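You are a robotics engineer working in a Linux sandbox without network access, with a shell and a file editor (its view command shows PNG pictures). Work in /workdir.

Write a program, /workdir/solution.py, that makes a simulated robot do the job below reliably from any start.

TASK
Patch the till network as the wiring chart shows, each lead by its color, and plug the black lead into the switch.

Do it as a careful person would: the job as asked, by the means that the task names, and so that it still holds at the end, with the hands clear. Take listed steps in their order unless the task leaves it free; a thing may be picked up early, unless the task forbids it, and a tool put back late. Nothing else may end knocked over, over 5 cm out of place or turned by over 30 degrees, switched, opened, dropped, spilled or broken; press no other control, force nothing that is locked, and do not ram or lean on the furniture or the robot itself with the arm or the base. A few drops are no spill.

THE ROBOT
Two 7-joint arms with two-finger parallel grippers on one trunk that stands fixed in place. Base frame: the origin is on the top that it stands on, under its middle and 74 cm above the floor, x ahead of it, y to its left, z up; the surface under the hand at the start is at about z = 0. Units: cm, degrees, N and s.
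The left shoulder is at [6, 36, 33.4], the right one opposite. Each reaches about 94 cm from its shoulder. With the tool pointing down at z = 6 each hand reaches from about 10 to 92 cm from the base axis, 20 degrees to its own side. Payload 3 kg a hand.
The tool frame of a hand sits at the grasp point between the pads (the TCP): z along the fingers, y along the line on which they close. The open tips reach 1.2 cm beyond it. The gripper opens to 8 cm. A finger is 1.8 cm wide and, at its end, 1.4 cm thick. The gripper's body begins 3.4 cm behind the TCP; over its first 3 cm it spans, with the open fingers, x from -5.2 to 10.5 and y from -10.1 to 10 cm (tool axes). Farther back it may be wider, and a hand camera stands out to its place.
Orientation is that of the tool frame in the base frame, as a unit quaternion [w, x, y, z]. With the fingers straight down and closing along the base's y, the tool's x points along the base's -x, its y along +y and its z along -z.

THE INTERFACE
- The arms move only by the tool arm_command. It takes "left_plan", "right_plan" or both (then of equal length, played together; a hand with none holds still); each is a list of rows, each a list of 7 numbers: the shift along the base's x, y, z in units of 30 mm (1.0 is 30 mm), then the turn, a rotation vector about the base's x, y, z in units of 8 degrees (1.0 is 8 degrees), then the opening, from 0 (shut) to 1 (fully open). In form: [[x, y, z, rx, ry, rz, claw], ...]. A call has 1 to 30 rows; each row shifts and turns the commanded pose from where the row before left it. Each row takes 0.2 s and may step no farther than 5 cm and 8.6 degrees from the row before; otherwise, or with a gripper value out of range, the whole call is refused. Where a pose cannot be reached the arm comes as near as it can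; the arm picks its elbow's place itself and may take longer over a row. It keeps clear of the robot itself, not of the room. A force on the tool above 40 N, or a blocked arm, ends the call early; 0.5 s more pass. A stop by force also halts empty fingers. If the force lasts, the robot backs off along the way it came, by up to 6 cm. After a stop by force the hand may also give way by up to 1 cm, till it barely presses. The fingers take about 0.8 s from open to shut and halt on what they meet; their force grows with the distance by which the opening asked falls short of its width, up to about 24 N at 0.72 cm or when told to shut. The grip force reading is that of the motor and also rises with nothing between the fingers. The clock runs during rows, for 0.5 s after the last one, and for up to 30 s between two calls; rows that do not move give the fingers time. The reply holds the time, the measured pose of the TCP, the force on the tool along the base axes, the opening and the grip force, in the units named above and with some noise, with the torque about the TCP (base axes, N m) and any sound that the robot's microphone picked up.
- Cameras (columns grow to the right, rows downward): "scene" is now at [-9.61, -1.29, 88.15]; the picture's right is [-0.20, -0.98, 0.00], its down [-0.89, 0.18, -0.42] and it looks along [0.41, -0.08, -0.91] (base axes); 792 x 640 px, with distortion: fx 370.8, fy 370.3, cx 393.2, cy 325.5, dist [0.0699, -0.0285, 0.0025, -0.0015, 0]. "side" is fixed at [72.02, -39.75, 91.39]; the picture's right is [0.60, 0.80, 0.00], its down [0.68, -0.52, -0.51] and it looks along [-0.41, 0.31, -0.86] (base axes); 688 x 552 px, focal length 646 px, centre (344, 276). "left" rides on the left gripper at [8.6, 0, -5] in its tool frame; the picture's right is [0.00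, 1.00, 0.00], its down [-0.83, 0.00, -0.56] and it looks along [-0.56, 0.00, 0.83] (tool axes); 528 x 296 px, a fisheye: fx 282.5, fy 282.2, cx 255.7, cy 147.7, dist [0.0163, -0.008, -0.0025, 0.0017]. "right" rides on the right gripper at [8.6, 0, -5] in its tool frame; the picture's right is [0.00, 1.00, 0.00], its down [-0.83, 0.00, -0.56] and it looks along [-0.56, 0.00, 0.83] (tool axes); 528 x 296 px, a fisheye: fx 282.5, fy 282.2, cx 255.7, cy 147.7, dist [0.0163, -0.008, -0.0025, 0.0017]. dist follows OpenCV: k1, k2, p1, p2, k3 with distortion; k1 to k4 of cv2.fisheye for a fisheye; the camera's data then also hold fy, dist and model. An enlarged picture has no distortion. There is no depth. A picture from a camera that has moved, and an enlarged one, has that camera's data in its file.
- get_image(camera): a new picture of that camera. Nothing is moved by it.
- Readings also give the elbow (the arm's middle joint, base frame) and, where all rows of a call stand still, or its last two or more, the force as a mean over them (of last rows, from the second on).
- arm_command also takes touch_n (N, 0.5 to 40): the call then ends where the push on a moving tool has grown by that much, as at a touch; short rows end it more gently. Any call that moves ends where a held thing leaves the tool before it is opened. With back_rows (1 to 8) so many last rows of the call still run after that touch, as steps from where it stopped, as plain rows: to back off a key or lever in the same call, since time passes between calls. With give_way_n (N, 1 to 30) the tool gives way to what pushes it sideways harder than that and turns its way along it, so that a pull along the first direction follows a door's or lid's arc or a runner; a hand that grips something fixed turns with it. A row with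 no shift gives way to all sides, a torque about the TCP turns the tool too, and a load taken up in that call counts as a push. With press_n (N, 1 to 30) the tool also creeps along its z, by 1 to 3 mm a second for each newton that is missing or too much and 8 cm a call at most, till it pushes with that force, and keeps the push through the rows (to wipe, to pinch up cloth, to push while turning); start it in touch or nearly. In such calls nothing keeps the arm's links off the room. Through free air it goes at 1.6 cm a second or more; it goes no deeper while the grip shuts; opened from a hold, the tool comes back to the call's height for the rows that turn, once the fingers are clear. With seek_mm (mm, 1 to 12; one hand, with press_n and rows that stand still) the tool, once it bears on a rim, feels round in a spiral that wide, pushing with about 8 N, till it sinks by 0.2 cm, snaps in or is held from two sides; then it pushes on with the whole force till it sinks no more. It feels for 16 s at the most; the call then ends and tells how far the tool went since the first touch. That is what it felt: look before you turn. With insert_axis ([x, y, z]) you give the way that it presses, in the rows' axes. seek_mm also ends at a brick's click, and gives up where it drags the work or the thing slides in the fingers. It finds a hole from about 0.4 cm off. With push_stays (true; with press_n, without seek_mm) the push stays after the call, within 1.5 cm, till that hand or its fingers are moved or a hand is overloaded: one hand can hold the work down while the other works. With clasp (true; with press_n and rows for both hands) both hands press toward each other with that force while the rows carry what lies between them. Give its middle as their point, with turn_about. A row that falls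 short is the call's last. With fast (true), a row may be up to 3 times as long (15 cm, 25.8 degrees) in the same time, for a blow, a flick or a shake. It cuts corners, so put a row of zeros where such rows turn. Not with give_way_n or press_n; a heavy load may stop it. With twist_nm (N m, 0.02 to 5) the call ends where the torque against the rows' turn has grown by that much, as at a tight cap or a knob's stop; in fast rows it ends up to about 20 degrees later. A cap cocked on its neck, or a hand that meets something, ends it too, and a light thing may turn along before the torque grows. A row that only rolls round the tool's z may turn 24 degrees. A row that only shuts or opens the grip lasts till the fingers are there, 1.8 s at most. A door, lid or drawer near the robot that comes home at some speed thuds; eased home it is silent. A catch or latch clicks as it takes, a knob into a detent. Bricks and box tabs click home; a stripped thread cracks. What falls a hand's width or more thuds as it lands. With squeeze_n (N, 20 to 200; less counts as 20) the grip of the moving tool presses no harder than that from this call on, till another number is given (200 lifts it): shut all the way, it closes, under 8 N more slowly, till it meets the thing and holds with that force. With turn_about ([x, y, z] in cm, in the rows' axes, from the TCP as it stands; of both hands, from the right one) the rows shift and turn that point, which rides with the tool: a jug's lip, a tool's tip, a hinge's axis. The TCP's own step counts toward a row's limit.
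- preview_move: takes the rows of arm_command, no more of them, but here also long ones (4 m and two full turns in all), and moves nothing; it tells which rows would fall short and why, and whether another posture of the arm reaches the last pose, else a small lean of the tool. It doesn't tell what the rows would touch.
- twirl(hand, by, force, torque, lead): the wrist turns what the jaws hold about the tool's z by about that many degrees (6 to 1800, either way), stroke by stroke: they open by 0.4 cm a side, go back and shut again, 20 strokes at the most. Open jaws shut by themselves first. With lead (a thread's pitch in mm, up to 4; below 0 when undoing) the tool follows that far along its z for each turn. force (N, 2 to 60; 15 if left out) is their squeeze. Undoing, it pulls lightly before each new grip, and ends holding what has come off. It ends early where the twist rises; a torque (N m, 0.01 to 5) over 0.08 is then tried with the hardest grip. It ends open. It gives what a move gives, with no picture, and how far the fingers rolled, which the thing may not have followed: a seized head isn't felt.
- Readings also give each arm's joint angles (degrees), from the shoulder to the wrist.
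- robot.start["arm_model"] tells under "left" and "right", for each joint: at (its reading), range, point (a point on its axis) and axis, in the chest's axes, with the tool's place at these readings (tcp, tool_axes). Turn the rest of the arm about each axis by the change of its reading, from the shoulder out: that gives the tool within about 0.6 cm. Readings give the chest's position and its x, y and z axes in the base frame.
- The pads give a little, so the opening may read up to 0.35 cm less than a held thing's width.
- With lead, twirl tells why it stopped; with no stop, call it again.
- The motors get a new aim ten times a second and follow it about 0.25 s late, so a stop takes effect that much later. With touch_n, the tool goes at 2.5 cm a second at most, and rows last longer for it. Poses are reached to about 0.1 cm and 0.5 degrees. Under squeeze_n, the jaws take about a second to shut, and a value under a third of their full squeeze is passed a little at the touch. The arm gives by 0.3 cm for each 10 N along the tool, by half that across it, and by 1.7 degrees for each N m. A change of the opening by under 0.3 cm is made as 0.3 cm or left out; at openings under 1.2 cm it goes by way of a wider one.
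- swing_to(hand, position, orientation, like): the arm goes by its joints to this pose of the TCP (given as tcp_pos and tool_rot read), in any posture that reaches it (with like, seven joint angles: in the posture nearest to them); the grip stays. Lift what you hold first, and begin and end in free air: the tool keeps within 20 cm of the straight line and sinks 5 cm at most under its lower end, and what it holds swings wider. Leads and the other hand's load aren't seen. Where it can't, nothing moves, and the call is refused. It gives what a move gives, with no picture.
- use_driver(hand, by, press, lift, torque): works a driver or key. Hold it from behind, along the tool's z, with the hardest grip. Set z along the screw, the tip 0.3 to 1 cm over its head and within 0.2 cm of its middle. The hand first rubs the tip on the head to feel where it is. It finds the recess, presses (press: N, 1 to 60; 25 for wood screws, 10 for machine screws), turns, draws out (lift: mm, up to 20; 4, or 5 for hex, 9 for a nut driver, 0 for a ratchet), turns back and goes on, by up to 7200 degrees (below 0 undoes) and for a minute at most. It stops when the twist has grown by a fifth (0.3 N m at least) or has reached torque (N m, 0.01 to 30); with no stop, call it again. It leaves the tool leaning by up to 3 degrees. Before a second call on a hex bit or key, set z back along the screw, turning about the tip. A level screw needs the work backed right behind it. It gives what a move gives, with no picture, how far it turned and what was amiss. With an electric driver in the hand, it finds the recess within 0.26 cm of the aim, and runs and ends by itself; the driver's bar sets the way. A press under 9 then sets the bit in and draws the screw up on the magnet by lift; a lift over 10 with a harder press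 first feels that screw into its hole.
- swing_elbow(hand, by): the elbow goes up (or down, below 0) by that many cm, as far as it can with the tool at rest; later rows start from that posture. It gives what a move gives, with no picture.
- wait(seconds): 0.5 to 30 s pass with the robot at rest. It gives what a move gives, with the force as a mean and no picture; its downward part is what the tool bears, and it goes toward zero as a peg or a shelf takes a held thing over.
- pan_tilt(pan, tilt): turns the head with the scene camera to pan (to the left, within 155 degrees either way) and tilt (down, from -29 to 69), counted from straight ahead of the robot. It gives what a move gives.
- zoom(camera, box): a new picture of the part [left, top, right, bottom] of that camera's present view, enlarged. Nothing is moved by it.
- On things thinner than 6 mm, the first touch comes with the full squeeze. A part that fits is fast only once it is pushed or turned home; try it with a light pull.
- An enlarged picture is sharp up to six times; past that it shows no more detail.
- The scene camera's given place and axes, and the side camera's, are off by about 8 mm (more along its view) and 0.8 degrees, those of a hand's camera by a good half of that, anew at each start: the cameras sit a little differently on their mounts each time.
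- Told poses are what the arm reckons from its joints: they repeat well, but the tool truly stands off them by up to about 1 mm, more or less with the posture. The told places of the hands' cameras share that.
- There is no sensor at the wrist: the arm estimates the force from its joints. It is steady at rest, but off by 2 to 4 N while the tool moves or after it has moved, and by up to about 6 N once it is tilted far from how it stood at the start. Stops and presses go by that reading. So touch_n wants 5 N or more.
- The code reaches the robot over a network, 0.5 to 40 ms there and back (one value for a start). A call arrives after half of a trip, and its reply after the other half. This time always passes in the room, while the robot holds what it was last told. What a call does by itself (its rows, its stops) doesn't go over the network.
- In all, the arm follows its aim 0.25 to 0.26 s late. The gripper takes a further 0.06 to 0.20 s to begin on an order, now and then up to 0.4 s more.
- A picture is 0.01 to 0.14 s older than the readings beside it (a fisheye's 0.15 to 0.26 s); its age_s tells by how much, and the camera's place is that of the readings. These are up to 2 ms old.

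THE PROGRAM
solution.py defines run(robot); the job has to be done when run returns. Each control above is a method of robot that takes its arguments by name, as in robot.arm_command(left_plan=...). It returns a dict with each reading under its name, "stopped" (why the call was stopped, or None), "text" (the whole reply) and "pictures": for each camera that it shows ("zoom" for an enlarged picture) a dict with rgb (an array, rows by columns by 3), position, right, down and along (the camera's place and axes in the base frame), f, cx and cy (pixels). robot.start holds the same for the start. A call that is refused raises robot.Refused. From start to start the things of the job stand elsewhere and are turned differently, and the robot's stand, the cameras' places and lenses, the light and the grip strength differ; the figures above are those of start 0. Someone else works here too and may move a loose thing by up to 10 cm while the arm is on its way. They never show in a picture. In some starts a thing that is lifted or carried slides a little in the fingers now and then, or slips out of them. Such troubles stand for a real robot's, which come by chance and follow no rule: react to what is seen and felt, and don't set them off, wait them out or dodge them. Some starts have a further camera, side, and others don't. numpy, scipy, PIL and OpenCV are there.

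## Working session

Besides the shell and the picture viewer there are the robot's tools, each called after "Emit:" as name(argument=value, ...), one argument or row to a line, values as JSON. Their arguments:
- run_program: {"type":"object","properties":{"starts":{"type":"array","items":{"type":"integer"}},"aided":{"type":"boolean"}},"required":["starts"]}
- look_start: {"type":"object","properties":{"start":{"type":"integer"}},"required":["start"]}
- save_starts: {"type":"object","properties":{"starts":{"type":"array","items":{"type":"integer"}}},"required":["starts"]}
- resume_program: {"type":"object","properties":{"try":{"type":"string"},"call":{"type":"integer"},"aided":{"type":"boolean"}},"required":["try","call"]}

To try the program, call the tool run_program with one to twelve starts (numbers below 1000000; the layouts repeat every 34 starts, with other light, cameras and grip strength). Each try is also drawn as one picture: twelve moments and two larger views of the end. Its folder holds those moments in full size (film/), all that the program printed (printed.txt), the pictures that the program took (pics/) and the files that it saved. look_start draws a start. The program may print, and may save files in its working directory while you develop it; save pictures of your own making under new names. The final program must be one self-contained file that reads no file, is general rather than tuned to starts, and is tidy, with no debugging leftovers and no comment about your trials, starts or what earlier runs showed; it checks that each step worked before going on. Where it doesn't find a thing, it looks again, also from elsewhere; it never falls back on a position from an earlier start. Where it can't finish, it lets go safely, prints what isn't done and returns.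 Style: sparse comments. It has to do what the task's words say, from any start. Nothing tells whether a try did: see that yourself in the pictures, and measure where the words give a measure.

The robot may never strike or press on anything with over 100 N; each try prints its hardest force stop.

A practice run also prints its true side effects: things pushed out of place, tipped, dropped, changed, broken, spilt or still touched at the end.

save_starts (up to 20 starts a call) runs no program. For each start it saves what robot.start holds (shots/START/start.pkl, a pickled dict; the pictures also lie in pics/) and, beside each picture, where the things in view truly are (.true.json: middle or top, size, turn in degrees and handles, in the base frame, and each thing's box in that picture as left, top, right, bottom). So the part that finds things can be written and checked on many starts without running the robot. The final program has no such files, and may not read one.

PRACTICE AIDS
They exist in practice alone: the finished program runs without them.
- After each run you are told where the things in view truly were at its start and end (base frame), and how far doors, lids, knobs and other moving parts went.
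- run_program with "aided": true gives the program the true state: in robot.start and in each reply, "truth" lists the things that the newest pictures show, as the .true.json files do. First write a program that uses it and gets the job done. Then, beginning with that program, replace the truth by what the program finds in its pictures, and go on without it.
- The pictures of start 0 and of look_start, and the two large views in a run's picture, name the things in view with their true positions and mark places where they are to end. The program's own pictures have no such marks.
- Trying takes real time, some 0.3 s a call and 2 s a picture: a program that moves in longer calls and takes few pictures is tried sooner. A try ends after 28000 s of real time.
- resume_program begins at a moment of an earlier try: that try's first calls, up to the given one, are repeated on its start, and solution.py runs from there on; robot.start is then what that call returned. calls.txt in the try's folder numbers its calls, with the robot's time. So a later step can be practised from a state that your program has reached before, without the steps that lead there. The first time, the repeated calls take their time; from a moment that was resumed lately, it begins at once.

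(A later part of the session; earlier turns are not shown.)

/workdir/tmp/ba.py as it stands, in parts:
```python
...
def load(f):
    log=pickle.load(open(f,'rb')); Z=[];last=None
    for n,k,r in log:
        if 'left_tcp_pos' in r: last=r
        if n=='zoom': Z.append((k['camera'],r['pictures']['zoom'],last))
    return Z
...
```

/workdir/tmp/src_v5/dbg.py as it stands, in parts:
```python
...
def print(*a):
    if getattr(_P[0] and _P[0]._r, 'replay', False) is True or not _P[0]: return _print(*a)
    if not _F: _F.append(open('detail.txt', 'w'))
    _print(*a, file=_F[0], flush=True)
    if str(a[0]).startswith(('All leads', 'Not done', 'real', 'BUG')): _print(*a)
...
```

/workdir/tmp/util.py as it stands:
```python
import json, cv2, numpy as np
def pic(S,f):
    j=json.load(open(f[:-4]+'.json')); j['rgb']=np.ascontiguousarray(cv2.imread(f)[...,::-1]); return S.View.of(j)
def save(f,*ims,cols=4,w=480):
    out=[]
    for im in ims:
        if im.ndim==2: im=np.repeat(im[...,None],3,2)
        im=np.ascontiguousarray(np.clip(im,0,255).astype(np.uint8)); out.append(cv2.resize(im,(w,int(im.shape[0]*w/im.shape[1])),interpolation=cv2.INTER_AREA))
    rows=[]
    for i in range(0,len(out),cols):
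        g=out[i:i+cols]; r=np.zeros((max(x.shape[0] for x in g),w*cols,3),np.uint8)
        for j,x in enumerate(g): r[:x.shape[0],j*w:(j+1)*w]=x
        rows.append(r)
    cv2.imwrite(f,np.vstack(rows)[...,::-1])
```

```bash
cd /workdir && cat tmp/sum.sh; cat tmp/show.py; cat tmp/calls.py; ls runs | tail -15; tmp/sum.sh 024_start13 150 | tail -70
```

```text
#!/bin/bash
# condensed log
grep -vE '^\[[0-9]+ [0-9]+s\] +(option|fit|plan|down|held|in port|push|adjust|scene fix|plugged)|it sank and|did not arrive' $(ls runs/$1/detail.txt 2>/dev/null || echo runs/$1/printed.txt) | sed -E 's/np\.float64|np\.|array//g; s/ +/ /g; s/; looking again//; s/stopped in row//; s/\(the readings.*//; s/\] \[[-0-9. ]*\] err.*/]/' | cut -c1-${2:-150}
import sys,pickle; sys.path.insert(0,'tmp'); sys.path.insert(0,'.')
from util import *
import solution as S
"""show.py RUN cols item... ; item = [RUN/]call[:colour]; the last zoom at or before the call"""
run=sys.argv[1]; cols=int(sys.argv[2]); ims=[]; Ls={}
for a in sys.argv[3:]:
    if '/' in a: run,a=a.split('/')
    if run not in Ls: Ls={run:pickle.load(open(f'runs/{run}/log.pkl','rb'))}
    L=Ls[run]; i,_,c=a.partition(':'); i=int(i)
    while L[i][0]!='zoom': i-=1
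    im=list(L[i][2]['pictures'].values())[0]['rgb'].copy()
    if L[i][1]['camera']=='scene' and im.shape[0]>500: im=im[:int(im.shape[0]*.9)].copy()
    if c:
        m=(S.tint(im,c)>0).astype(np.uint8); cv2.drawContours(im,cv2.findContours(m,cv2.RETR_LIST,cv2.CHAIN_APPROX_NONE)[0],-1,(255,0,255),1)
    cv2.putText(im,f'{run.split("start")[1]}/{i}',(5,25),0,0.9,(255,255,255),2); ims.append(im)
save('tmp/a.png',*ims,cols=cols,w=1560//cols)
import sys,pickle,numpy as np
L=pickle.load(open(f'runs/{sys.argv[1]}/log.pkl','rb'))
for rng in sys.argv[2:]:
    a,_,b=rng.partition('-')
    for i in range(int(a),int(b or a)+1):
        n,k,r=L[i]
        if isinstance(r,str): print(i,n,'REFUSED',r); continue
        if n=='preview_move': print(i,n,len(list(k.values())[0]),r['text'].replace('\n',' | ')[:520]); continue
        if n=='zoom': print(i,n,k['camera']); continue
        h=k.get('hand') or ('left' if 'left_plan' in k else 'right')
        print(i,n,h,{x:y for x,y in k.items() if 'plan' not in x and x not in('hand','position','orientation','like','insert_axis')},r.get(h+'_tcp_pos'),r.get(h+'_contact_force'),np.round(r.get(h+'_joint angles',[])).astype(int).tolist(),str(r.get('stopped'))[:150])
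    print()
021_start4
022_start4
023_start4
024_start12
024_start13
024_start14
024_start15
024_start16
024_start19
024_start29
024_start4
024_start5
024_start6
024_start7
024_start9
[476 800s] width 0.0
[477 802s] destinations 0 200 [-21. -16. 114.] 5.2 0.95
 # 484 None ['heard: thud']
[487 822s] DO green 1 cable right [-21. -18. 1. 174. 0. 0.] False
the green cable is no longer there
[499 840s] DO green 1 cable right [-21. -18. 1. -6. 0. 0.] False
[511 853s] width 0.0
[512 856s] destinations 0 200 [-21. -12. 153.] 6.0 0.95
[522 873s] DO green 1 cable right [-17. -16. 1. 155. 0. 0.] False
the green cable is no longer there
[533 891s] DO green 1 cable right [-16. -16. 1. -22. 0. 0.] False
[545 905s] width 0.0
[546 907s] destinations 0 200 [-23. -14. 131.] 5.1 0.92
[556 924s] DO green 1 turn left [ -10. -16. 1. -117. 0. 0.] False
the green cable is no longer there
[568 941s] DO green 1 cable right [-21. -15. 1. 147. 0. 0.] False
the green cable is no longer there
[580 959s] DO green 1 cable right [-18. -16. 1. -21. 0. 0.] False
[592 972s] width 0.0
[593 974s] destinations 0 200 [-25. -16. 143.] 7.8 0.91
 # 600 None ['heard: thud']
[603 991s] DO green 1 turn right [ -8. -18. 1. 41. 12. 0.] False
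[614 1006s] width 0.0
[615 1008s] destinations 66.0 200 [-13. -40. -52.] 3.6 0.96
 # 622 None ['heard: thud']
[625 1039s] DO green 1 plug right [-17. -27. 1. 193. 0. 0.] True
[637 1054s] width 1.33
[646 1090s] depth 0.471 pitch 0 False [ 0.97 -0.05 -0.09 0.05 -0.42 1.51]
[652 1114s] depth 0.09 pitch 0 False [ 0.59 -0.12 -0.3 -0.08 -0.46 -0.57]
[658 1131s] depth -0.047 pitch 0 False [0.45 0.64 0.1 0.44 0.13 0.25]
the green plug does not go into PRINTER
[668 1150s] DO green 1 plug right [-15. -6. 1. 48. 0. 0.] True
the green plug lies on its side
[680 1169s] DO green 1 turn right [-16. -13. 1. 210. 0. 0.] False
[692 1183s] width 0.0
[693 1185s] destinations 66.0 200 [-15. -40. -67.] 6.7 0.98
 # 698  29 (right hand): the force on the tool changed by as much as was asked []
the right arm cannot rise
the right arm cannot rise
the right arm cannot rise
the right arm cannot rise
the right arm cannot rise
the right arm cannot rise
the right arm cannot rise
the right arm cannot rise
the right arm cannot rise
the right arm cannot rise
the right arm cannot rise
the right arm cannot rise
the right arm cannot rise
the right arm cannot rise
the right arm cannot rise
the right arm cannot rise
the right arm cannot rise
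the right arm cannot rise
the right arm cannot rise
the right arm cannot rise
the right arm cannot rise
the right arm cannot rise
the right arm cannot rise
the right arm cannot rise
the right arm cannot rise
the right arm cannot rise
the right arm cannot rise
the right arm cannot rise
the right arm cannot rise
the right arm cannot rise
the right arm cannot rise
Not done: green in PRINTER, black in POWER
real 1986 cpu 59 calls 829
```

```bash
cd /workdir && tmp/sum.sh 024_start13 150 | head -95; python3 tmp/calls.py 024_start13 694-704
```

```text
[44 60s] DO yellow 0 plug left [-3. 14. 1. 85. 0. 0.] True
[55 74s] width 1.41
[64 94s] depth 0.669 pitch 0 False [ 1.17 -0.01 0.18 -0.29 -0.27 -0.71]
[73 115s] depth 0.586 pitch 0 False [ 1.09 -0.01 0.52 -0.09 -0.61 -0.34]
[82 134s] depth 0.533 pitch 0 False [ 1.03 0.05 0.07 -0.24 -1.57 -0.9 ]
the yellow plug does not go into TILL
[94 161s] DO yellow 0 plug right [-14. 3. 2. 48. 0. 5.] True
[106 178s] width 1.41
[115 196s] depth 1.212 pitch 0 True [ 1.71 0.01 0.11 -0.1 -2.09 1.52]
[120 204s] DO yellow 6 plug left [ -7. -36. 2. -54. 0. 9.] True
[132 218s] width 1.41
[141 235s] depth 1.103 pitch 0 False [ 1.6 0.01 -0.03 -0.09 -0.65 0.34]
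 # 142 None ['heard: snap']
[149 251s] DO red 7 plug left [-16. -49. 1. -98. 0. 0.] True
the red lead cannot be taken that way
[161 270s] DO red 2 cable right [-13. -30. 1. 73. 0. 0.] False
[173 285s] width 0.41
[174 287s] destinations 0 200 [-13. -10. 90.] 15.6 0.55
[184 306s] DO red 2 plug right [-11. -11. 2. 82. 7. 0.] True
[196 320s] width 0.33
the fingers did not close on the red lead alone
[201 329s] DO red 7 plug left [-17. -19. 2. -58. 0. 0.] True
[213 344s] width 1.41
[222 364s] depth 1.438 pitch 0 True [ 1.94 0.01 0. -0.08 -1.7 -0.09]
[227 373s] DO red 2 plug right [-4. -5. 2. 26. 7. -9.] True
[239 388s] width 1.41
[248 405s] depth 0.335 pitch 0 False [ 0.84 -0.07 0.17 -0.05 -2.78 0.85]
[254 419s] depth -0.059 pitch 0 False [ 0.44 -0. 0.55 0.23 -2. 1.81]
[260 434s] depth 0.838 pitch 0 False [ 1.34 0.03 -0.02 0.34 -2.73 3.08]
 # 261 None ['heard: snap']
[268 450s] DO green 4 plug left [ -19. -41. 1. -105. 0. 0.] True
[280 464s] width 1.41
[289 485s] depth 1.411 pitch 0 True [ 1.91 0.04 -0.01 0.02 -1.07 -0.28]
[294 494s] DO green 1 cable right [-13. -2. 1. 119. 0. 0.] False
[306 508s] width 0.41
[307 510s] destinations 0 200 [-19. -8. 97.] 9.0 0.85
[317 532s] DO green 1 plug right [-23. -29. 1. 223. 0. 0.] True
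[329 548s] width 1.41
[339 576s] depth 0.417 pitch 0 False [ 0.92 0.04 0.2 -0.49 -1.9 2.13]
[345 590s] depth 0.056 pitch 0 False [ 0.56 0.07 0.44 -0.3 -2.1 0.49]
[351 606s] depth 0.495 pitch 0 False [ 1. 0.06 -0.23 -1.85 0.38 3.88]
the green plug does not go into PRINTER
[361 624s] DO green 1 plug right [-12. -4. 1. 30. 0. 0.] True
[373 637s] width 1.89
[374 639s] destinations 0 200 [-21. -14. 76.] 3.3 1.00
[384 660s] DO green 1 turn right [ -9. -16. 1. 244. 0. 0.] False
the green cable is no longer there
[396 678s] DO green 1 cable right [-20. -15. 1. 163. 0. 0.] False
the green cable is no longer there
[405 694s] DO green 1 cable right [-20. -15. 1. -17. 0. 0.] False
[417 708s] width 0.0
[418 710s] destinations 0 200 [-19. -8. 136.] 5.3 0.86
[428 728s] DO green 1 cable right [-18. -10. 1. 150. 0. 0.] False
the green cable is no longer there
[439 746s] DO green 1 cable right [-15. -12. 1. -24. 0. 0.] False
 # 450  7 (right hand): the force on the tool changed by as much as was asked []
 # 451  1 (right hand): the force on the tool changed by as much as was asked []
the fingers did not get down to the green lead
[455 770s] DO green 1 cable right [-18. -11. 1. 131. 0. 0.] False
the green cable is no longer there
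[464 785s] DO green 1 cable left [-18. -11. 1. -48. -12. 0.] False
[476 800s] width 0.0
[477 802s] destinations 0 200 [-21. -16. 114.] 5.2 0.95
 # 484 None ['heard: thud']
[487 822s] DO green 1 cable right [-21. -18. 1. 174. 0. 0.] False
the green cable is no longer there
[499 840s] DO green 1 cable right [-21. -18. 1. -6. 0. 0.] False
[511 853s] width 0.0
[512 856s] destinations 0 200 [-21. -12. 153.] 6.0 0.95
[522 873s] DO green 1 cable right [-17. -16. 1. 155. 0. 0.] False
the green cable is no longer there
[533 891s] DO green 1 cable right [-16. -16. 1. -22. 0. 0.] False
[545 905s] width 0.0
[546 907s] destinations 0 200 [-23. -14. 131.] 5.1 0.92
[556 924s] DO green 1 turn left [ -10. -16. 1. -117. 0. 0.] False
the green cable is no longer there
[568 941s] DO green 1 cable right [-21. -15. 1. 147. 0. 0.] False
the green cable is no longer there
[580 959s] DO green 1 cable right [-18. -16. 1. -21. 0. 0.] False
[592 972s] width 0.0
[593 974s] destinations 0 200 [-25. -16. 143.] 7.8 0.91
 # 600 None ['heard: thud']
[603 991s] DO green 1 turn right [ -8. -18. 1. 41. 12. 0.] False
[614 1006s] width 0.0
[615 1008s] destinations 66.0 200 [-13. -40. -52.] 3.6 0.96
 # 622 None ['heard: thud']
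[625 1039s] DO green 1 plug right [-17. -27. 1. 193. 0. 0.] True
[637 1054s] width 1.33
[646 1090s] depth 0.471 pitch 0 False [ 0.97 -0.05 -0.09 0.05 -0.42 1.51]
[652 1114s] depth 0.09 pitch 0 False [ 0.59 -0.12 -0.3 -0.08 -0.46 -0.57]
[658 1131s] depth -0.047 pitch 0 False [0.45 0.64 0.1 0.44 0.13 0.25]
the green plug does not go into PRINTER
[668 1150s] DO green 1 plug right [-15. -6. 1. 48. 0. 0.] True
the green plug lies on its side
[680 1169s] DO green 1 turn right [-16. -13. 1. 210. 0. 0.] False
694 preview_move 30 right hand would fall short: row 27 (row 27: joint 7 at its end (1 is at the shoulder); short by 0.0 cm and 5.0 degrees; another posture of the arm reaches the last pose)
695 preview_move 30 right hand would fall short: row 9, 27 (row 9: the arm would meet the robot's body; short by 2.6 cm and 8.0 degrees; another posture of the arm reaches the last pose)
696 preview_move 30 right hand would fall short: row 8, 9, 10, 27 (row 8: the arm would meet the robot's body; short by 1.7 cm and 5.0 degrees; another posture of the arm reaches the last pose)
697 preview_move 30 every row is in reach
698 arm_command right {'touch_n': 15.0} [16.72, 15.35, 17.35] [8.2, -2.0, -7.5] [74, 14, 19, 138, -95, 62, -124] stopped in row 29 (right hand): the force on the tool changed by as much as was asked; the commanded pose now lies on the row's line, as far along as 
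699 arm_command right {'touch_n': 15.0} [16.42, 15.48, 17.48] [3.4, 0.9, -2.0] [51, 11, 28, 132, -8, 38, -207] None
700 arm_command right {'touch_n': 10} [16.5, 15.5, 2.85] [-0.7, 0.5, -1.0] [59, 31, 17, 129, -24, 22, -196] None
701 arm_command right {'touch_n': 10} [16.45, 15.46, 1.88] [2.0, 2.1, -2.1] [59, 33, 16, 129, -25, 21, -195] None
702 arm_command right {} [16.45, 15.46, 1.89] [1.8, 2.5, -2.4] [59, 33, 16, 129, -25, 21, -196] None
703 arm_command right {} [16.48, 15.48, 3.11] [0.8, 1.5, -1.6] [58, 31, 18, 130, -24, 22, -196] None
704 arm_command right {} [16.48, 15.49, 3.11] [0.8, 1.6, -1.7] [58, 31, 18, 130, -24, 22, -196] None
```

```bash
cd /workdir && tmp/sum.sh 024_start4 130
```

```text
[49 73s] DO yellow 6 plug left [ -4. -32. 2. -86. 0. 13.] True
[61 87s] width 1.41
[63 89s] destinations 0 200 [-17. -44. -88.] 4.6 0.90
 # 66  10 (left hand): the force on the tool changed by as much as was asked []
[73 111s] DO yellow 6 plug left [-17. -42. 1. -95. 0. 0.] True
[85 126s] width 1.43
[94 145s] depth 1.461 pitch 0 True [ 1.96 -0.03 -0.04 -0.82 -0.87 0.58]
[99 154s] DO yellow 0 cable right [-14. -22. 1. 90. 0. 0.] False
[111 169s] width 0.36
[112 171s] destinations 0 186 [-15. -12. 79.] 18.6 0.44
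[122 195s] DO yellow 0 plug right [-10. -14. 2. 54. 0. 0.] True
[134 210s] width 1.39
[146 230s] depth 0.237 pitch 0 False [ 0.74 -0.04 0.12 0.43 -1.31 0.31]
[152 242s] depth 1.17 pitch 0 True [ 1.67 -0.02 0.52 -0.12 -3.13 0.22]
[157 250s] DO red 7 plug left [-12. -49. 1. -91. 0. 0.] True
[169 265s] width 1.41
[178 283s] depth 1.455 pitch 0 True [ 1.95 -0.04 -0.02 -0.46 -0.75 0.37]
[183 292s] DO red 2 cable right [-14. -11. 1. 78. 12. 0.] False
[195 308s] width 0.39
[196 310s] destinations 0 200 [-15. -14. 84.] 9.6 0.65
[206 330s] DO red 2 plug right [-16. -16. 1. 42. 0. 0.] True
[218 345s] width 1.41
[227 362s] depth 1.304 pitch 0 True [ 1.8 -0. -0. 0.24 -0.84 0.17]
[232 370s] DO green 1 cable right [-27. -20. 1. 108. 0. 0.] False
the right arm cannot get there
[238 381s] DO green 1 cable right [-29. -15. 1. 98. 12. 0.] False
the right arm cannot get there
[244 392s] DO green 4 cable left [-23. -45. 1. -78. 0. 0.] False
[256 405s] width 0.36
[257 408s] destinations 0 200 [-13. -50. -79.] 4.6 0.96
[267 426s] DO green 4 plug left [-13. -49. 1. -75. 0. 0.] True
the green plug lies on its side
[279 443s] DO green 4 turn left [-18. -36. 1. -71. 0. 0.] False
[291 458s] width 0.36
[292 460s] destinations -66.0 200 [-11. -46. -39.] 5.7 1.00
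[301 487s] DO green 4 plug left [-11. -48. 1. -38. 0. 0.] True
the green plug lies on its side
[313 503s] DO green 1 cable right [-33. -14. 1. 95. 12. 0.] False
 REFUSED swing_to it found no way there; nothing moved
it found no way there; nothing moved
[317 509s] DO green 4 turn left [-20. -41. 1. -44. 0. 0.] False
[329 523s] width 0.36
[330 525s] destinations 66.0 200 [ -15. -46. -103.] 3.8 1.00
[348 525s] destinations 55.0 200 [ -15. -46. -103.] 3.8 1.00
[360 554s] DO green 4 plug left [-11. -45. 1. -74. 0. 0.] True
the green plug lies on its side
[372 571s] DO green 1 cable right [-23. -19. 1. 126. 0. 0.] False
[384 585s] width 0.39
[385 587s] destinations 0 200 [-19. -18. 108.] 13.9 0.80
[395 610s] DO green 1 plug right [-19. -20. 1. 85. 0. 0.] True
the green plug lies on its side
[407 627s] DO green 1 turn left [ -21. -39. 1. -259. 0. 0.] False
[419 642s] width 0.36
[420 644s] destinations -66.0 200 [-13. -38. 43.] 8.3 0.98
[438 644s] destinations -55.0 200 [-19. -22. 88.] 8.5 0.50
[456 644s] destinations 66.0 122 [-25. -38. 103.] 19.4 0.26
[471 683s] DO green 1 cable right [-22. -29. 1. 157. 0. 0.] False
[483 698s] width 0.41
[484 700s] destinations 0 200 [-19. -18. 134.] 12.5 0.71
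[494 720s] DO green 1 plug right [-20. -21. 1. 145. 0. 0.] True
[506 733s] width 1.43
[515 755s] depth 1.355 pitch 0 True [ 1.86 -0.01 0.03 -0.01 -0.9 -0.27]
[520 763s] DO green 4 cable left [-12. -38. 1. -76. 0. 0.] False
[532 777s] width 0.41
[533 779s] destinations 0 200 [-13. -42. -89.] 1.0 1.00
[543 796s] DO green 4 cable right [-13. -37. 1. 95. 0. 0.] False
[555 810s] width 0.41
[556 812s] destinations 0 200 [ -15. -42. -100.] 1.2 1.00
[566 829s] DO green 4 cable left [-14. -36. 1. -93. 0. 0.] False
[578 844s] width 0.36
[579 846s] destinations 0 200 [-13. -42. -77.] 1.0 1.00
[589 863s] DO green 4 cable left [-14. -36. 1. -81. 0. 0.] False
[601 877s] width 0.36
[602 879s] destinations 0 200 [-15. -42. -94.] 1.2 1.00
[612 896s] DO green 4 cable right [-15. -36. 1. 88. 0. 0.] False
[624 910s] width 0.41
[625 912s] destinations 0 200 [-13. -42. -78.] 1.2 1.00
[635 929s] DO green 4 cable left [ -14. -37. 1. -261. 0. 0.] False
[647 944s] width 0.36
[648 946s] destinations 0 200 [-17. -42. -79.] 3.1 1.00
[658 963s] DO green 4 cable left [-17. -36. 1. -96. 0. 0.] False
[670 977s] width 0.41
[671 980s] destinations 0 200 [-13. -42. -76.] 1.5 1.00
[681 996s] DO green 4 cable left [-14. -36. 1. -81. 0. 0.] False
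[693 1009s] width 0.36
[694 1011s] destinations 0 200 [-15. -42. -95.] 1.1 1.00
[704 1027s] DO green 4 cable right [-15. -36. 1. 91. 0. 0.] False
[716 1041s] width 0.41
[717 1044s] destinations 0 200 [ -13. -42. -104.] 1.3 1.00
[727 1060s] DO green 4 cable left [-13. -37. 1. -83. 0. 0.] False
[739 1075s] width 0.36
[740 1077s] destinations 0 200 [-15. -42. -98.] 1.1 1.00
[750 1093s] DO green 4 cable right [-14. -36. 1. 250. 0. 0.] False
[762 1109s] width 0.36
[763 1111s] destinations 0 200 [ -15. -40. -107.] 1.6 1.00
[773 1129s] DO green 4 cable right [-14. -36. 1. 91. 0. 0.] False
[785 1144s] width 0.41
[786 1146s] destinations 0 200 [ -15. -40. -102.] 1.2 1.00
[796 1163s] DO green 4 cable left [-14. -35. 1. -92. 0. 0.] False
the green lead cannot be taken that way
[808 1183s] DO green 4 plug left [-14. -39. 1. -92. 0. 0.] True
[820 1197s] width 1.41
[829 1216s] depth 1.414 pitch 0 True [ 1.91 0.04 -0.01 -0.23 -1.24 -0.04]
[857 1251s] DO black 8 plug left [ -7. -59. 1. -7. 0. 0.] True
[869 1265s] width 1.41
[878 1285s] depth 1.125 pitch 0 True [ 1.62 -0.02 0.02 -0.26 -1.18 0.15]
All leads are plugged in as the chart shows.
real 1735 cpu 80 calls 909
```

```bash
cd /workdir && python3 tmp/calls.py 024_start13 705-712; python3 - <<'E'
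import pickle
L=pickle.load(open('runs/024_start13/log.pkl','rb'))
for i in (705,706,707,708): print(L[i][2]['text'][:600].replace('\n',' | ')); print()
E
grep -n -m3 -B4 'cannot rise' runs/024_start7/detail.txt | head -12 | cut -c1-200;  grep -n -m1 -B4 'cannot rise' runs/024_start16/detail.txt | cut -c1-200
```

```text
705 arm_command right {} [0.34, 10.68, 9.11] [2.0, 0.9, -1.4] [16, 60, 76, 136, -78, 60, -146] None
706 arm_command right {} [0.35, 10.69, 9.11] [1.8, 1.0, -1.3] [16, 60, 76, 136, -78, 60, -146] None
707 arm_command right {} [0.36, 10.69, 9.11] [1.8, 0.8, -1.2] [16, 60, 76, 136, -78, 60, -146] None
708 arm_command right {} [0.35, 10.69, 9.11] [1.9, 1.1, -1.3] [16, 60, 76, 136, -78, 60, -146] None
709 arm_command right {} [0.35, 10.69, 9.11] [2.0, 0.7, -1.3] [16, 60, 76, 136, -78, 60, -146] None
710 arm_command right {} [0.35, 10.69, 9.11] [2.1, 0.9, -1.3] [16, 60, 76, 136, -78, 60, -146] None
711 arm_command right {} [0.35, 10.69, 9.11] [1.9, 0.8, -1.2] [16, 60, 76, 136, -78, 60, -146] None
712 arm_command right {} [0.35, 10.69, 9.11] [1.9, 0.8, -1.2] [16, 60, 76, 136, -78, 60, -146] None

time_s: 1211.8 | left_tcp_pos: [35.71, 62.76, 37.94] | left_tool_rot: [-0.001, -0.359, 0.933, 0.002] | left_contact_force: [4.3, 0.9, -1.6] | left_torque: [-0.09, 0.5, -0.13] | left_gripper_width: 2.0 | left_grasp_force: 0.0 | left_joint angles: [-40.3, -28.0, -1.4, 139.7, -0.9, 68.3, 0.9] | left_elbow: [0.1, 31.3, 65.21] | right_tcp_pos: [0.34, 10.68, 9.11] | right_tool_rot: [0.0, 0.56, 0.829, 0.003] | right_contact_force: [2.0, 0.9, -1.4] | right_torque: [-0.11, 0.03, -0.06] | right_gripper_width: 5.0 | right_grasp_force: 0.0 | right_joint angles: [16.0, 60.5, 76.5, 136.4, -77.5, 60.2, -146.3] | right_elbow: [31.1, -20.39,

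time_s: 1212.7 | left_tcp_pos: [35.71, 62.75, 37.94] | left_tool_rot: [-0.001, -0.359, 0.933, 0.002] | left_contact_force: [4.3, 1.1, -1.5] | left_torque: [-0.13, 0.48, -0.14] | left_gripper_width: 2.0 | left_grasp_force: 0.0 | left_joint angles: [-40.3, -28.0, -1.4, 139.7, -0.9, 68.3, 0.9] | left_elbow: [0.1, 31.3, 65.21] | right_tcp_pos: [0.35, 10.69, 9.11] | right_tool_rot: [0.0, 0.56, 0.829, 0.002] | right_contact_force: [1.8, 1.0, -1.3] | right_torque: [-0.13, 0.02, -0.06] | right_gripper_width: 5.0 | right_grasp_force: 0.0 | right_joint angles: [16.0, 60.5, 76.5, 136.4, -77.5, 60.2, -146.4] | right_elbow: [31.11, -20.5

time_s: 1213.7 | left_tcp_pos: [35.71, 62.76, 37.94] | left_tool_rot: [-0.001, -0.359, 0.933, 0.002] | left_contact_force: [3.9, 1.1, -1.4] | left_torque: [-0.12, 0.47, -0.12] | left_gripper_width: 2.0 | left_grasp_force: 0.0 | left_joint angles: [-40.3, -28.0, -1.4, 139.7, -0.9, 68.3, 0.9] | left_elbow: [0.1, 31.3, 65.21] | right_tcp_pos: [0.36, 10.69, 9.11] | right_tool_rot: [0.0, 0.56, 0.829, 0.002] | right_contact_force: [1.8, 0.8, -1.2] | right_torque: [-0.1, 0.01, -0.06] | right_gripper_width: 5.0 | right_grasp_force: 0.1 | right_joint angles: [16.0, 60.5, 76.5, 136.4, -77.5, 60.2, -146.4] | right_elbow: [31.11, -20.5,

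time_s: 1214.6 | left_tcp_pos: [35.71, 62.75, 37.94] | left_tool_rot: [-0.001, -0.359, 0.933, 0.002] | left_contact_force: [4.3, 1.0, -1.5] | left_torque: [-0.1, 0.48, -0.14] | left_gripper_width: 2.0 | left_grasp_force: 0.1 | left_joint angles: [-40.3, -28.0, -1.4, 139.7, -0.9, 68.3, 0.9] | left_elbow: [0.1, 31.3, 65.21] | right_tcp_pos: [0.35, 10.69, 9.11] | right_tool_rot: [0.0, 0.56, 0.829, 0.002] | right_contact_force: [1.9, 1.1, -1.3] | right_torque: [-0.12, 0.02, -0.06] | right_gripper_width: 5.0 | right_grasp_force: 0.0 | right_joint angles: [16.0, 60.5, 76.5, 136.4, -77.5, 60.2, -146.4] | right_elbow: [31.11, -20.5,

19-   # 66 stopped in row 8 (right hand): it sank and bears again, or is held from two sides ['heard: snap']
20-[66 94s]    push {'press_n': 27, 'seek_mm': 3} ['the right tool went since the first touch: [0.4, 0.47, 0.04]'] [-1.78 -8.83  4.39  0.26 11.85  0.68] [-2.27  1.83 -0.2 ]
21-[66 94s]    depth 1.394 pitch 0 True [ 1.89  0.04  0.   -0.1  -1.55 -0.19] [-2.27  1.83 -0.2 ] err [ 0.05  0.06 -0.04 -0.28 -0.55]
22-[67 95s] plugged {2} home {2}
23:the right arm cannot rise; looking again
24-[71 99s] plugged {2} home {2}
25:the right arm cannot rise; looking again
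26-[75 103s] plugged {2} home {2}
27:the right arm cannot rise; looking again
153-   # 295 stopped in row 8 (left hand): it sank and bears again, or is held from two sides ['heard: snap']
154-[295 452s]    push {'press_n': 27, 'seek_mm': 3} ['the left tool went since the first touch: [0.67, -0.02, 0.04]'] [ -1.77 -24.52   4.23   0.03   5.39   0.69] [-2.2  0.1 -1.2]
155-[295 452s]    depth 1.272 pitch 0 True [ 1.77  0.01  0.1  -0.05 -1.32  0.26] [-2.2  0.1 -1.2] err [ 0.02  0.09  0.07 -0.08 -0.32]
156-[296 453s] plugged {0, 2, 4, 6, 7} home {0, 2, 4, 6, 7}
157:the left arm cannot rise; looking again
```

```bash
cd /workdir && cat tmp/state.py; cat tmp/rr.py; cat tmp/t_miss.py; cat tmp/util.py
```

```text
"""state.py RUN CALL : writes src/st.py with the job's state at that call, for resume_program"""
import sys, importlib.util, io, contextlib; sys.path.insert(0,'tmp')
from replay import *
run,call=sys.argv[1],int(sys.argv[2])
sp=importlib.util.spec_from_file_location('S',f'runs/{run}/solution.py'); S=importlib.util.module_from_spec(sp); sys.modules['S']=S; sp.loader.exec_module(S)
J=[]; I=S.Job.__init__
def init(s,r): J.append(s); I(s,r)
S.Job.__init__=init
r=Fake('runs/'+run,call)
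try:
    with contextlib.redirect_stdout(io.StringIO()): S.run(r)
except End: pass
j=J[0]; L=lambda a:np.round(a,5).tolist()
open('src/st.py','w').write(f'''

def restored(robot):
    robot.start.setdefault('chest position', {L(r.start['chest position'])})
    for k, v in {({k:v for k,v in j.reply.items() if k.startswith(('left_','right_'))})}.items(): robot.start.setdefault(k, v)
    robot.start['pictures'] = {{n: robot.get_image(camera=n)['pictures'][n] for n in ('left', 'right')}}
    job = Job(robot)
    job.board, job.ports, job.scene_fix = np.array({L(j.board)}), np.array({L(j.ports)}), np.array({L(j.scene_fix)})
    job.arms[0].mount, job.arms[1].mount = np.array({L(j.arms[0].mount)}), np.array({L(j.arms[1].mount)})
    job.wiring, job.plugged, job.home = {j.wiring}, {j.plugged or 'set()'}, {j.home or 'set()'}
    job.doubts.update({dict(j.doubts)})
    job.scene = View.of(robot.get_image(camera='scene')['pictures']['scene'])
    return job


def run(robot):
    job = restored(robot)
    job.work()
    job.park()
''')
print(j.plugged,j.home,r.i)
import sys; sys.path.insert(0,'tmp'); sys.path.insert(0,'.')
from replay import *
import solution as S
r=Fake('runs/'+sys.argv[1],int(sys.argv[2]) if len(sys.argv)>2 else None)
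try: S.run(r)
except End: pass
import sys, importlib.util, io, contextlib; sys.path.insert(0,'tmp')
from replay import *
from util import *
run,call=sys.argv[1],int(sys.argv[2])
sp=importlib.util.spec_from_file_location('S',f'runs/{run}/solution.py'); S=importlib.util.module_from_spec(sp); sys.modules['S']=S; sp.loader.exec_module(S)
B=[]; I=S.Bench.__init__
def init(s,*a): I(s,*a); B.append((s,a))
S.Bench.__init__=init
try:
    with contextlib.redirect_stdout(io.StringIO()): S.run(Fake('runs/'+run,call))
except End: pass
b,a=B[-1]; print({c:[(p.pose,len(p.cable)) for p in ps] for c,ps in b.plugs.items()})
save('tmp/a.png',a[0].rgb,np.stack([b.masks[c] for c in ('red','green','yellow')],-1)*255+b.masks['black'][...,None]*100,cols=2,w=500)
import json, cv2, numpy as np
def pic(S,f):
    j=json.load(open(f[:-4]+'.json')); j['rgb']=np.ascontiguousarray(cv2.imread(f)[...,::-1]); return S.View.of(j)
def save(f,*ims,cols=4,w=480):
    out=[]
    for im in ims:
        if im.ndim==2: im=np.repeat(im[...,None],3,2)
        im=np.ascontiguousarray(np.clip(im,0,255).astype(np.uint8)); out.append(cv2.resize(im,(w,int(im.shape[0]*w/im.shape[1])),interpolation=cv2.INTER_AREA))
    rows=[]
    for i in range(0,len(out),cols):
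        g=out[i:i+cols]; r=np.zeros((max(x.shape[0] for x in g),w*cols,3),np.uint8)
        for j,x in enumerate(g): r[:x.shape[0],j*w:(j+1)*w]=x
        rows.append(r)
    cv2.imwrite(f,np.vstack(rows)[...,::-1])
```

```bash
cd /workdir && tmp/sum.sh 024_start29 130 | uniq -c | head -60; tmp/sum.sh 024_start5 130 | uniq -c | head -90
```

```text
      1 [46 59s] DO yellow 0 plug right [-22. -5. 1. 140. 7. 0.] True
      1 [58 74s] width 1.41
      1 [67 95s] depth 0.577 pitch 0 False [ 1.08 0.02 0.08 -0.12 -0.19 -0.57]
      1 [76 111s] depth 1.318 pitch 0 True [ 1.82 0.02 -0.04 0.61 -1.98 -1.91]
      1 [81 120s] DO yellow 6 plug left [ -7. -38. 2. -69. 0. 9.] True
      1 [93 135s] width 1.43
      1 [102 149s] depth 1.258 pitch 0 True [ 1.76 -0.05 0.05 -0.33 -1.81 0.72]
      1 [107 157s] DO green 1 plug right [ -9. -11. 2. 63. 0. -5.] True
      1 [119 170s] width 1.5
      1 [128 189s] depth 1.277 pitch 0 True [ 1.78 -0.14 0.09 -0.72 -2.89 4.09]
      1 [133 197s] DO green 4 plug left [-19. -42. 2. -90. 0. 0.] True
      1 [145 210s] width 1.41
      1 [154 231s] depth 1.255 pitch 0 True [ 1.76 -0.04 0.09 -0.15 -2.44 1.18]
      1 [171 260s] DO red 7 plug left [ -18. -48. 2. -104. 14. 0.] True
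      1 the red plug is no longer there
      1 [195 299s] DO red 7 cable left [ -16. -42. 1. -102. 0. 0.] False
      1 [207 312s] width 0.35
      1 [208 314s] destinations 0 200 [ -13. -46. -105.] 2.3 1.00
      1 [218 331s] DO red 2 plug right [-9. 1. 2. 86. 0. -9.] True
      1 the red lead cannot be taken that way
      1 [229 351s] DO red 7 plug left [ -13. -45. 1. -103. 0. 0.] True
      1 [241 365s] width 1.41
      1 [250 381s] depth 1.286 pitch 0 True [ 1.79 0.01 0.03 -0.37 -1.46 0.51]
     37 no way is seen to take a lead (red)
      1 [299 414s] DO black 8 plug left [ -6. -50. 1. 12. 0. 0.] True
      1 the black plug is no longer there
      1 [315 437s] DO black 8 plug right [ -6. -50. 1. 11. 0. 0.] True
      1 [328 450s] width 1.43
      1 [340 466s] depth 1.156 pitch 0 True [ 1.66 -0.01 0.03 -0.08 -0.96 -0.06]
     13 no way is seen to take a lead (red)
      1 Not done: red in CAMERA
      1 real 723 cpu 39 calls 357
      1 [44 59s] DO yellow 0 plug left [-3. 12. 1. 86. 0. 0.] True
      1 [55 73s] width 1.44
      1 [64 93s] depth 1.325 pitch 0 True [ 1.83 -0.02 -0.02 -0.36 -0.7 0.81]
      1 [68 104s] DO yellow 6 plug left [ -6. -38. 2. -82. 0. 9.] True
      1 the yellow lead cannot be taken that way
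      1 [79 123s] DO yellow 6 slide left [ -6. -33. 1. 0. 0. 0.] False
      1 [92 142s] slid [-5.08 -0.06 0.35] [-3.8 1.5 6.4]
      1 [96 149s] DO yellow 6 cable right [-14. -13. 1. 251. 0. 0.] False
      1 [108 165s] width 0.38
      1 [109 167s] destinations 0 149 [-13. -36. -78.] 11.3 0.39
      1 [119 184s] DO yellow 6 plug left [-12. -34. 2. -68. 0. 0.] True
      1 [131 199s] width 1.44
      1 [140 216s] depth 1.249 pitch 0 True [ 1.75 -0.07 0.09 -0.42 -1.88 1.35]
      1 [145 225s] DO red 7 plug left [-13. -40. 1. -84. 0. 0.] True
      1 [157 239s] width 1.44
      1 [166 255s] depth 1.158 pitch 0 True [ 1.66 -0.04 0.08 -0.48 -1.17 0.79]
      1 [171 264s] DO red 2 slide right [-9. -6. 1. 0. 0. 0.] False
      1 the red cable is no longer there
      1 [184 285s] DO green 1 plug right [-21. -10. 1. 92. 0. 0.] True
      1 [196 299s] width 1.44
      1 [205 317s] depth 1.338 pitch 0 True [ 1.84 0.01 0.01 -0.31 -1.18 -0.11]
      1 [210 327s] DO green 4 plug left [-20. -41. 1. -91. 0. 0.] True
      1 [222 341s] width 1.44
      1 [231 364s] depth 0.898 pitch 0 False [ 1.4 -0.01 -0. -0.06 -0.79 2.22]
      1  # 232 None ['heard: snap']
      1 [239 379s] DO red 2 slide right [-10. -6. 1. 20. 15. 0.] False
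      1 the red cable is no longer there
      1 [251 398s] DO red 2 slide right [-10. -6. 1. 20. 15. 0.] False
      1 the red cable is no longer there
      1 [263 418s] DO red 2 slide right [-10. -6. 1. 20. 15. 0.] False
      1 the red cable is no longer there
      1 [275 438s] DO red 2 slide right [-10. -6. 1. 20. 15. 0.] False
      1 the red cable is no longer there
      6 no way is seen to take a lead (red)
      1 [293 457s] DO red 2 slide right [-10. -6. 1. 20. 15. 0.] False
      1 the red cable is no longer there
      7 no way is seen to take a lead (red)
      1 [312 477s] DO red 2 slide right [-10. -6. 1. 20. 15. 0.] False
      1 the red cable is no longer there
      5 no way is seen to take a lead (red)
      1 [329 498s] DO red 2 slide right [-10. -6. 1. 20. 15. 0.] False
      1 the red cable is no longer there
      1 [341 521s] DO red 2 slide right [-10. -6. 1. 20. 15. 0.] False
      1 the red cable is no longer there
      1 [353 538s] DO red 2 slide right [-10. -6. 1. 20. 15. 0.] False
      1 the red cable is no longer there
      1 no way is seen to take a lead (red)
      1 [366 556s] DO red 2 slide right [-10. -6. 1. 20. 15. 0.] False
      1 the red cable is no longer there
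      6 no way is seen to take a lead (red)
      1 [384 577s] DO red 2 slide right [-10. -6. 1. 20. 15. 0.] False
      1 the red cable is no longer there
      1 [396 600s] DO black 8 plug left [ -9. -53. 1. 25. 0. 0.] True
      1 [408 614s] width 1.44
      1 [417 633s] depth 0.576 pitch 0 False [ 1.08 0.02 0.14 -0.92 -1.88 0.25]
      1  # 418 None ['heard: snap']
      1 no way is seen to take a lead (red)
      1 [426 648s] DO red 2 slide right [-10. -6. 1. 20. 15. 0.] False
      1 the red cable is no longer there
      2 no way is seen to take a lead (red)
      1 [440 668s] DO red 2 slide right [-10. -6. 1. 20. 15. 0.] False
      1 the red cable is no longer there
      1 no way is seen to take a lead (red)
      1 [453 688s] DO red 2 slide right [-10. -6. 1. 20. 15. 0.] False
      1 the red cable is no longer there
      1 no way is seen to take a lead (red)
      1 [466 708s] DO red 2 slide right [-10. -6. 1. 20. 15. 0.] False
      1 the red cable is no longer there
      3 no way is seen to take a lead (red)
      1 [481 729s] DO red 2 slide right [-10. -6. 1. 20. 15. 0.] False
      1 the red cable is no longer there
      1 no way is seen to take a lead (red)
      1 Not done: red in CAMERA
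      1 real 922 cpu 54 calls 494
```

```bash
cd /workdir && python3 tmp/show.py 024_start29 3 46 107 218 252 024_start5/44 96 145 171 239
```

```text
(no output)
```

View /workdir/tmp/a.png

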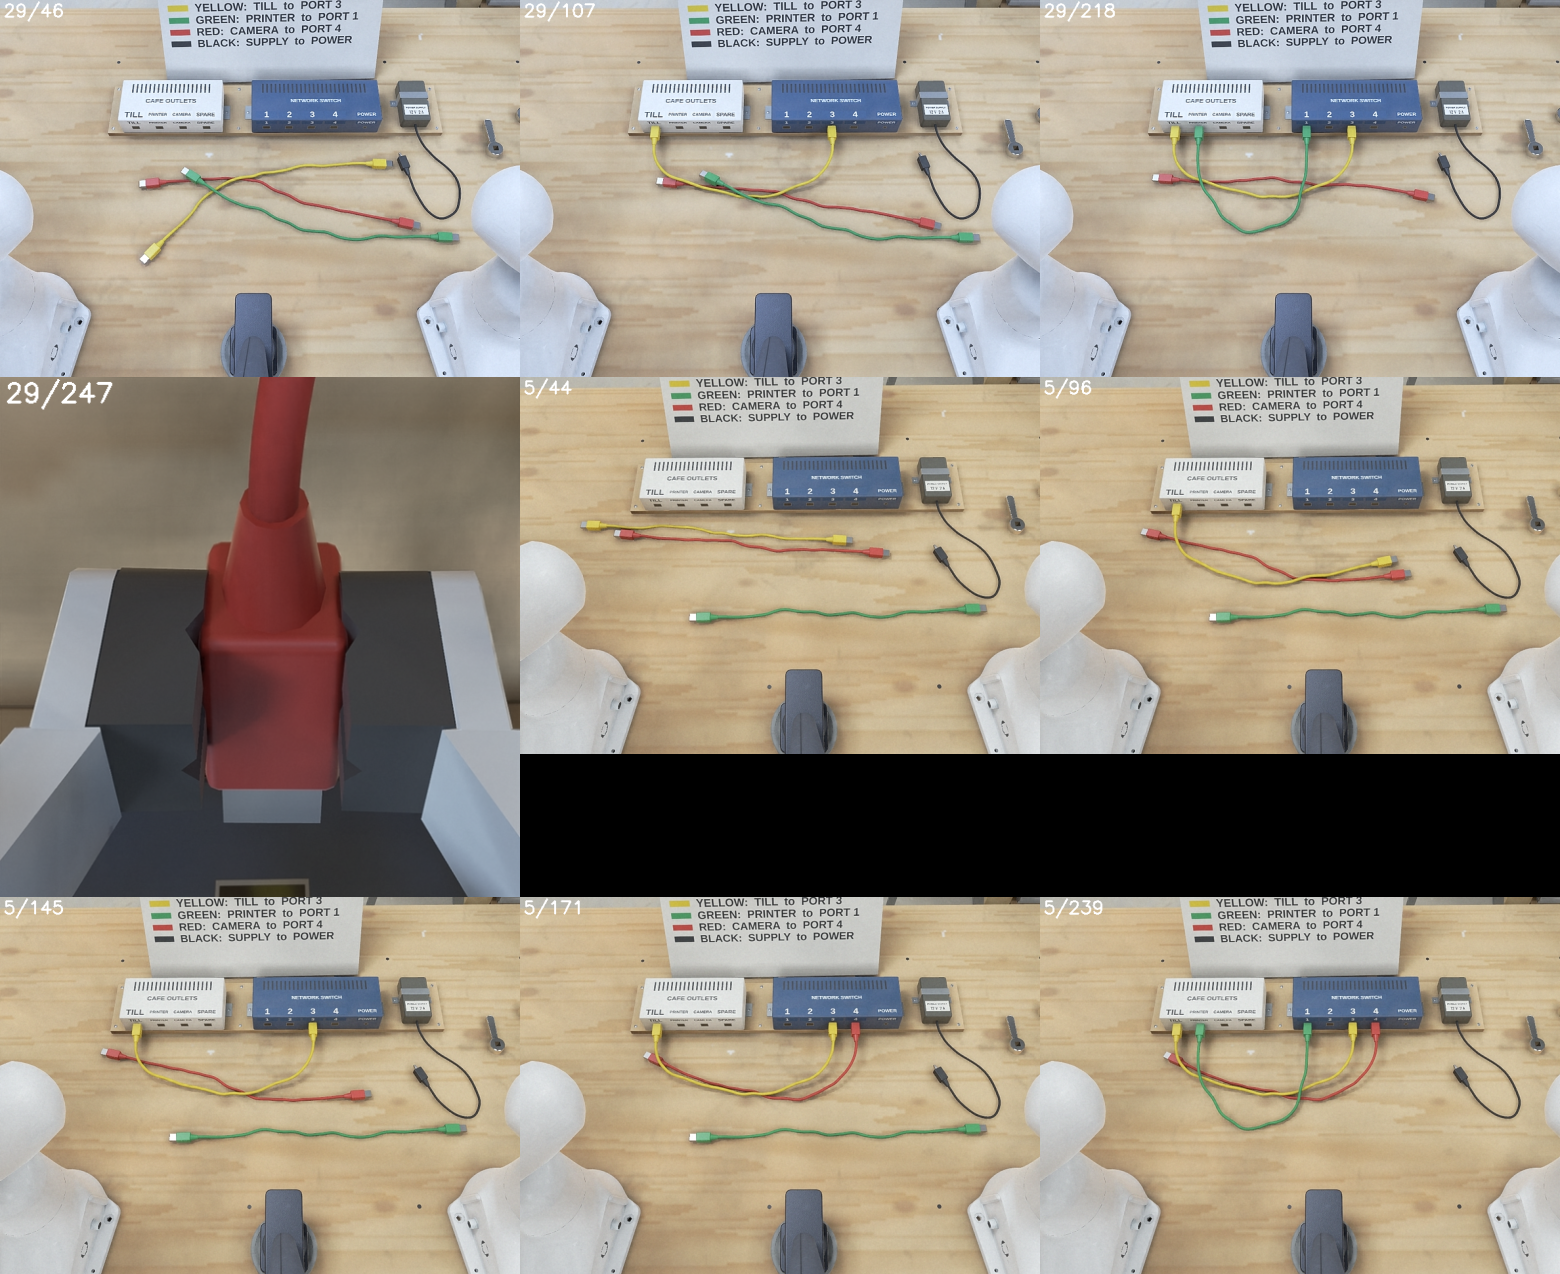

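```bash
cd /workdir && cat tmp/ed.py; cat src/x4.py | head -40; cat tmp/replay.py
```

```text
def sub(path, a, b):
    path='/workdir/src/'+path; s=open(path).read(); assert s.count(a)>=1, (path,a); open(path,'w').write(s.replace(a,b))
def between(path, a, b, new):
    path='/workdir/src/'+path; s=open(path).read(); i=s.index(a); j=s.index(b,i) if b else len(s); open(path,'w').write(s[:i]+new+s[j:])


def run(robot):
    job = restored(robot)
    def state():
        job.park()
        ends = job.survey(job.scene_zoom(block([-34, 8], [20, -66], [0])), ['green'], [])
        DBG('state', [(p.pose[[0, 1, 3]].round(0), len(p.cable)) for p, _ in ends], [t[1].round(2)[[0, 1, 2, 3]] for t in TRUTH(job, 'green')])
        return min(ends, key=lambda e: e[0].pose[1])
    for n, height, roll in ((24, 22, 50), (24, 22, 50), (24, 22, 65), (24, 22, 65), (16, 22, 50), (16, 22, 50), (34, 22, 50), (34, 22, 50)):
        try:
            plug, port = state()
            n = min(n, len(plug.cable) - 4)
            arm = job.arms[0]
            hand = job.stand(np.array([[*plug.cable[n], 0.3]]), np.array([bearing(plug.cable[n - 2] - plug.cable[n + 2])]), 0, 0, 2.0, 0.06)[0]
            arm.travel(backed(hand, 6), 2.0)
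            view = arm.look(CLOSE)
            bench = Bench(view.above_fingers(), (hand[0] - 11, hand[0] + 11), (hand[1] - 11, hand[1] + 11), 0.1, set())
            hand[:2] = bench.centred('green', plug.cable)[n]
            arm.go(backed(hand, 2), opening=2.0, rest=2)
            arm.move(hand + np.r_[(arm.aim - arm.at)[:3], 0, 0, 0], step=0.5, touch_n=12)
            arm.move(opening=0.0)
            DBG('width', arm.reading('gripper_width'), n, height, roll, hand)
            y = -50 + n / 2 + 4
            for sign in (-1, 1):
                down = pose(-21, y, 0, -90, 0, sign * roll)
                down[2] = 1.7 - apply(frame(down), HAND_POINTS)[:, 2].min()
                top = pose(-21 + 4 * sign, y, height, -90)
                path = [hand + pose(z=3), top, top + pose(roll=sign * roll), down]
                if arm.can(path): break
            else:
                DBG('cannot'); job.let_go(arm); continue
            DBG('turn', sign, down, arm.move(*path, step=2.5, rest=1, touch_n=15))
            arm.move(opening=3.5)
            arm.move(down * [1, 1, 1, 1, 1, 0], step=1.5)
        except Trouble as t:
            print(t)
    state()
import pickle, sys, runpy, numpy as np
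class Refused(Exception): pass
class End(BaseException): pass
class Fake:
    replay=True; Refused=Refused
    def __init__(s,run,upto=None):
        s.log=pickle.load(open(f'{run}/log.pkl','rb')); s.start=s.log[0][2]; s.i=0; s.upto=upto or len(s.log)-1
    def __getattr__(s,n):
        def f(**k):
            s.i+=1
            if s.i>s.upto: raise End()
            m,kk,r=s.log[s.i]
            if m!=n: print('DIVERGED at',s.i,m,n); raise End()
            if isinstance(r,str): raise Refused(r)
            return r
        return f
```

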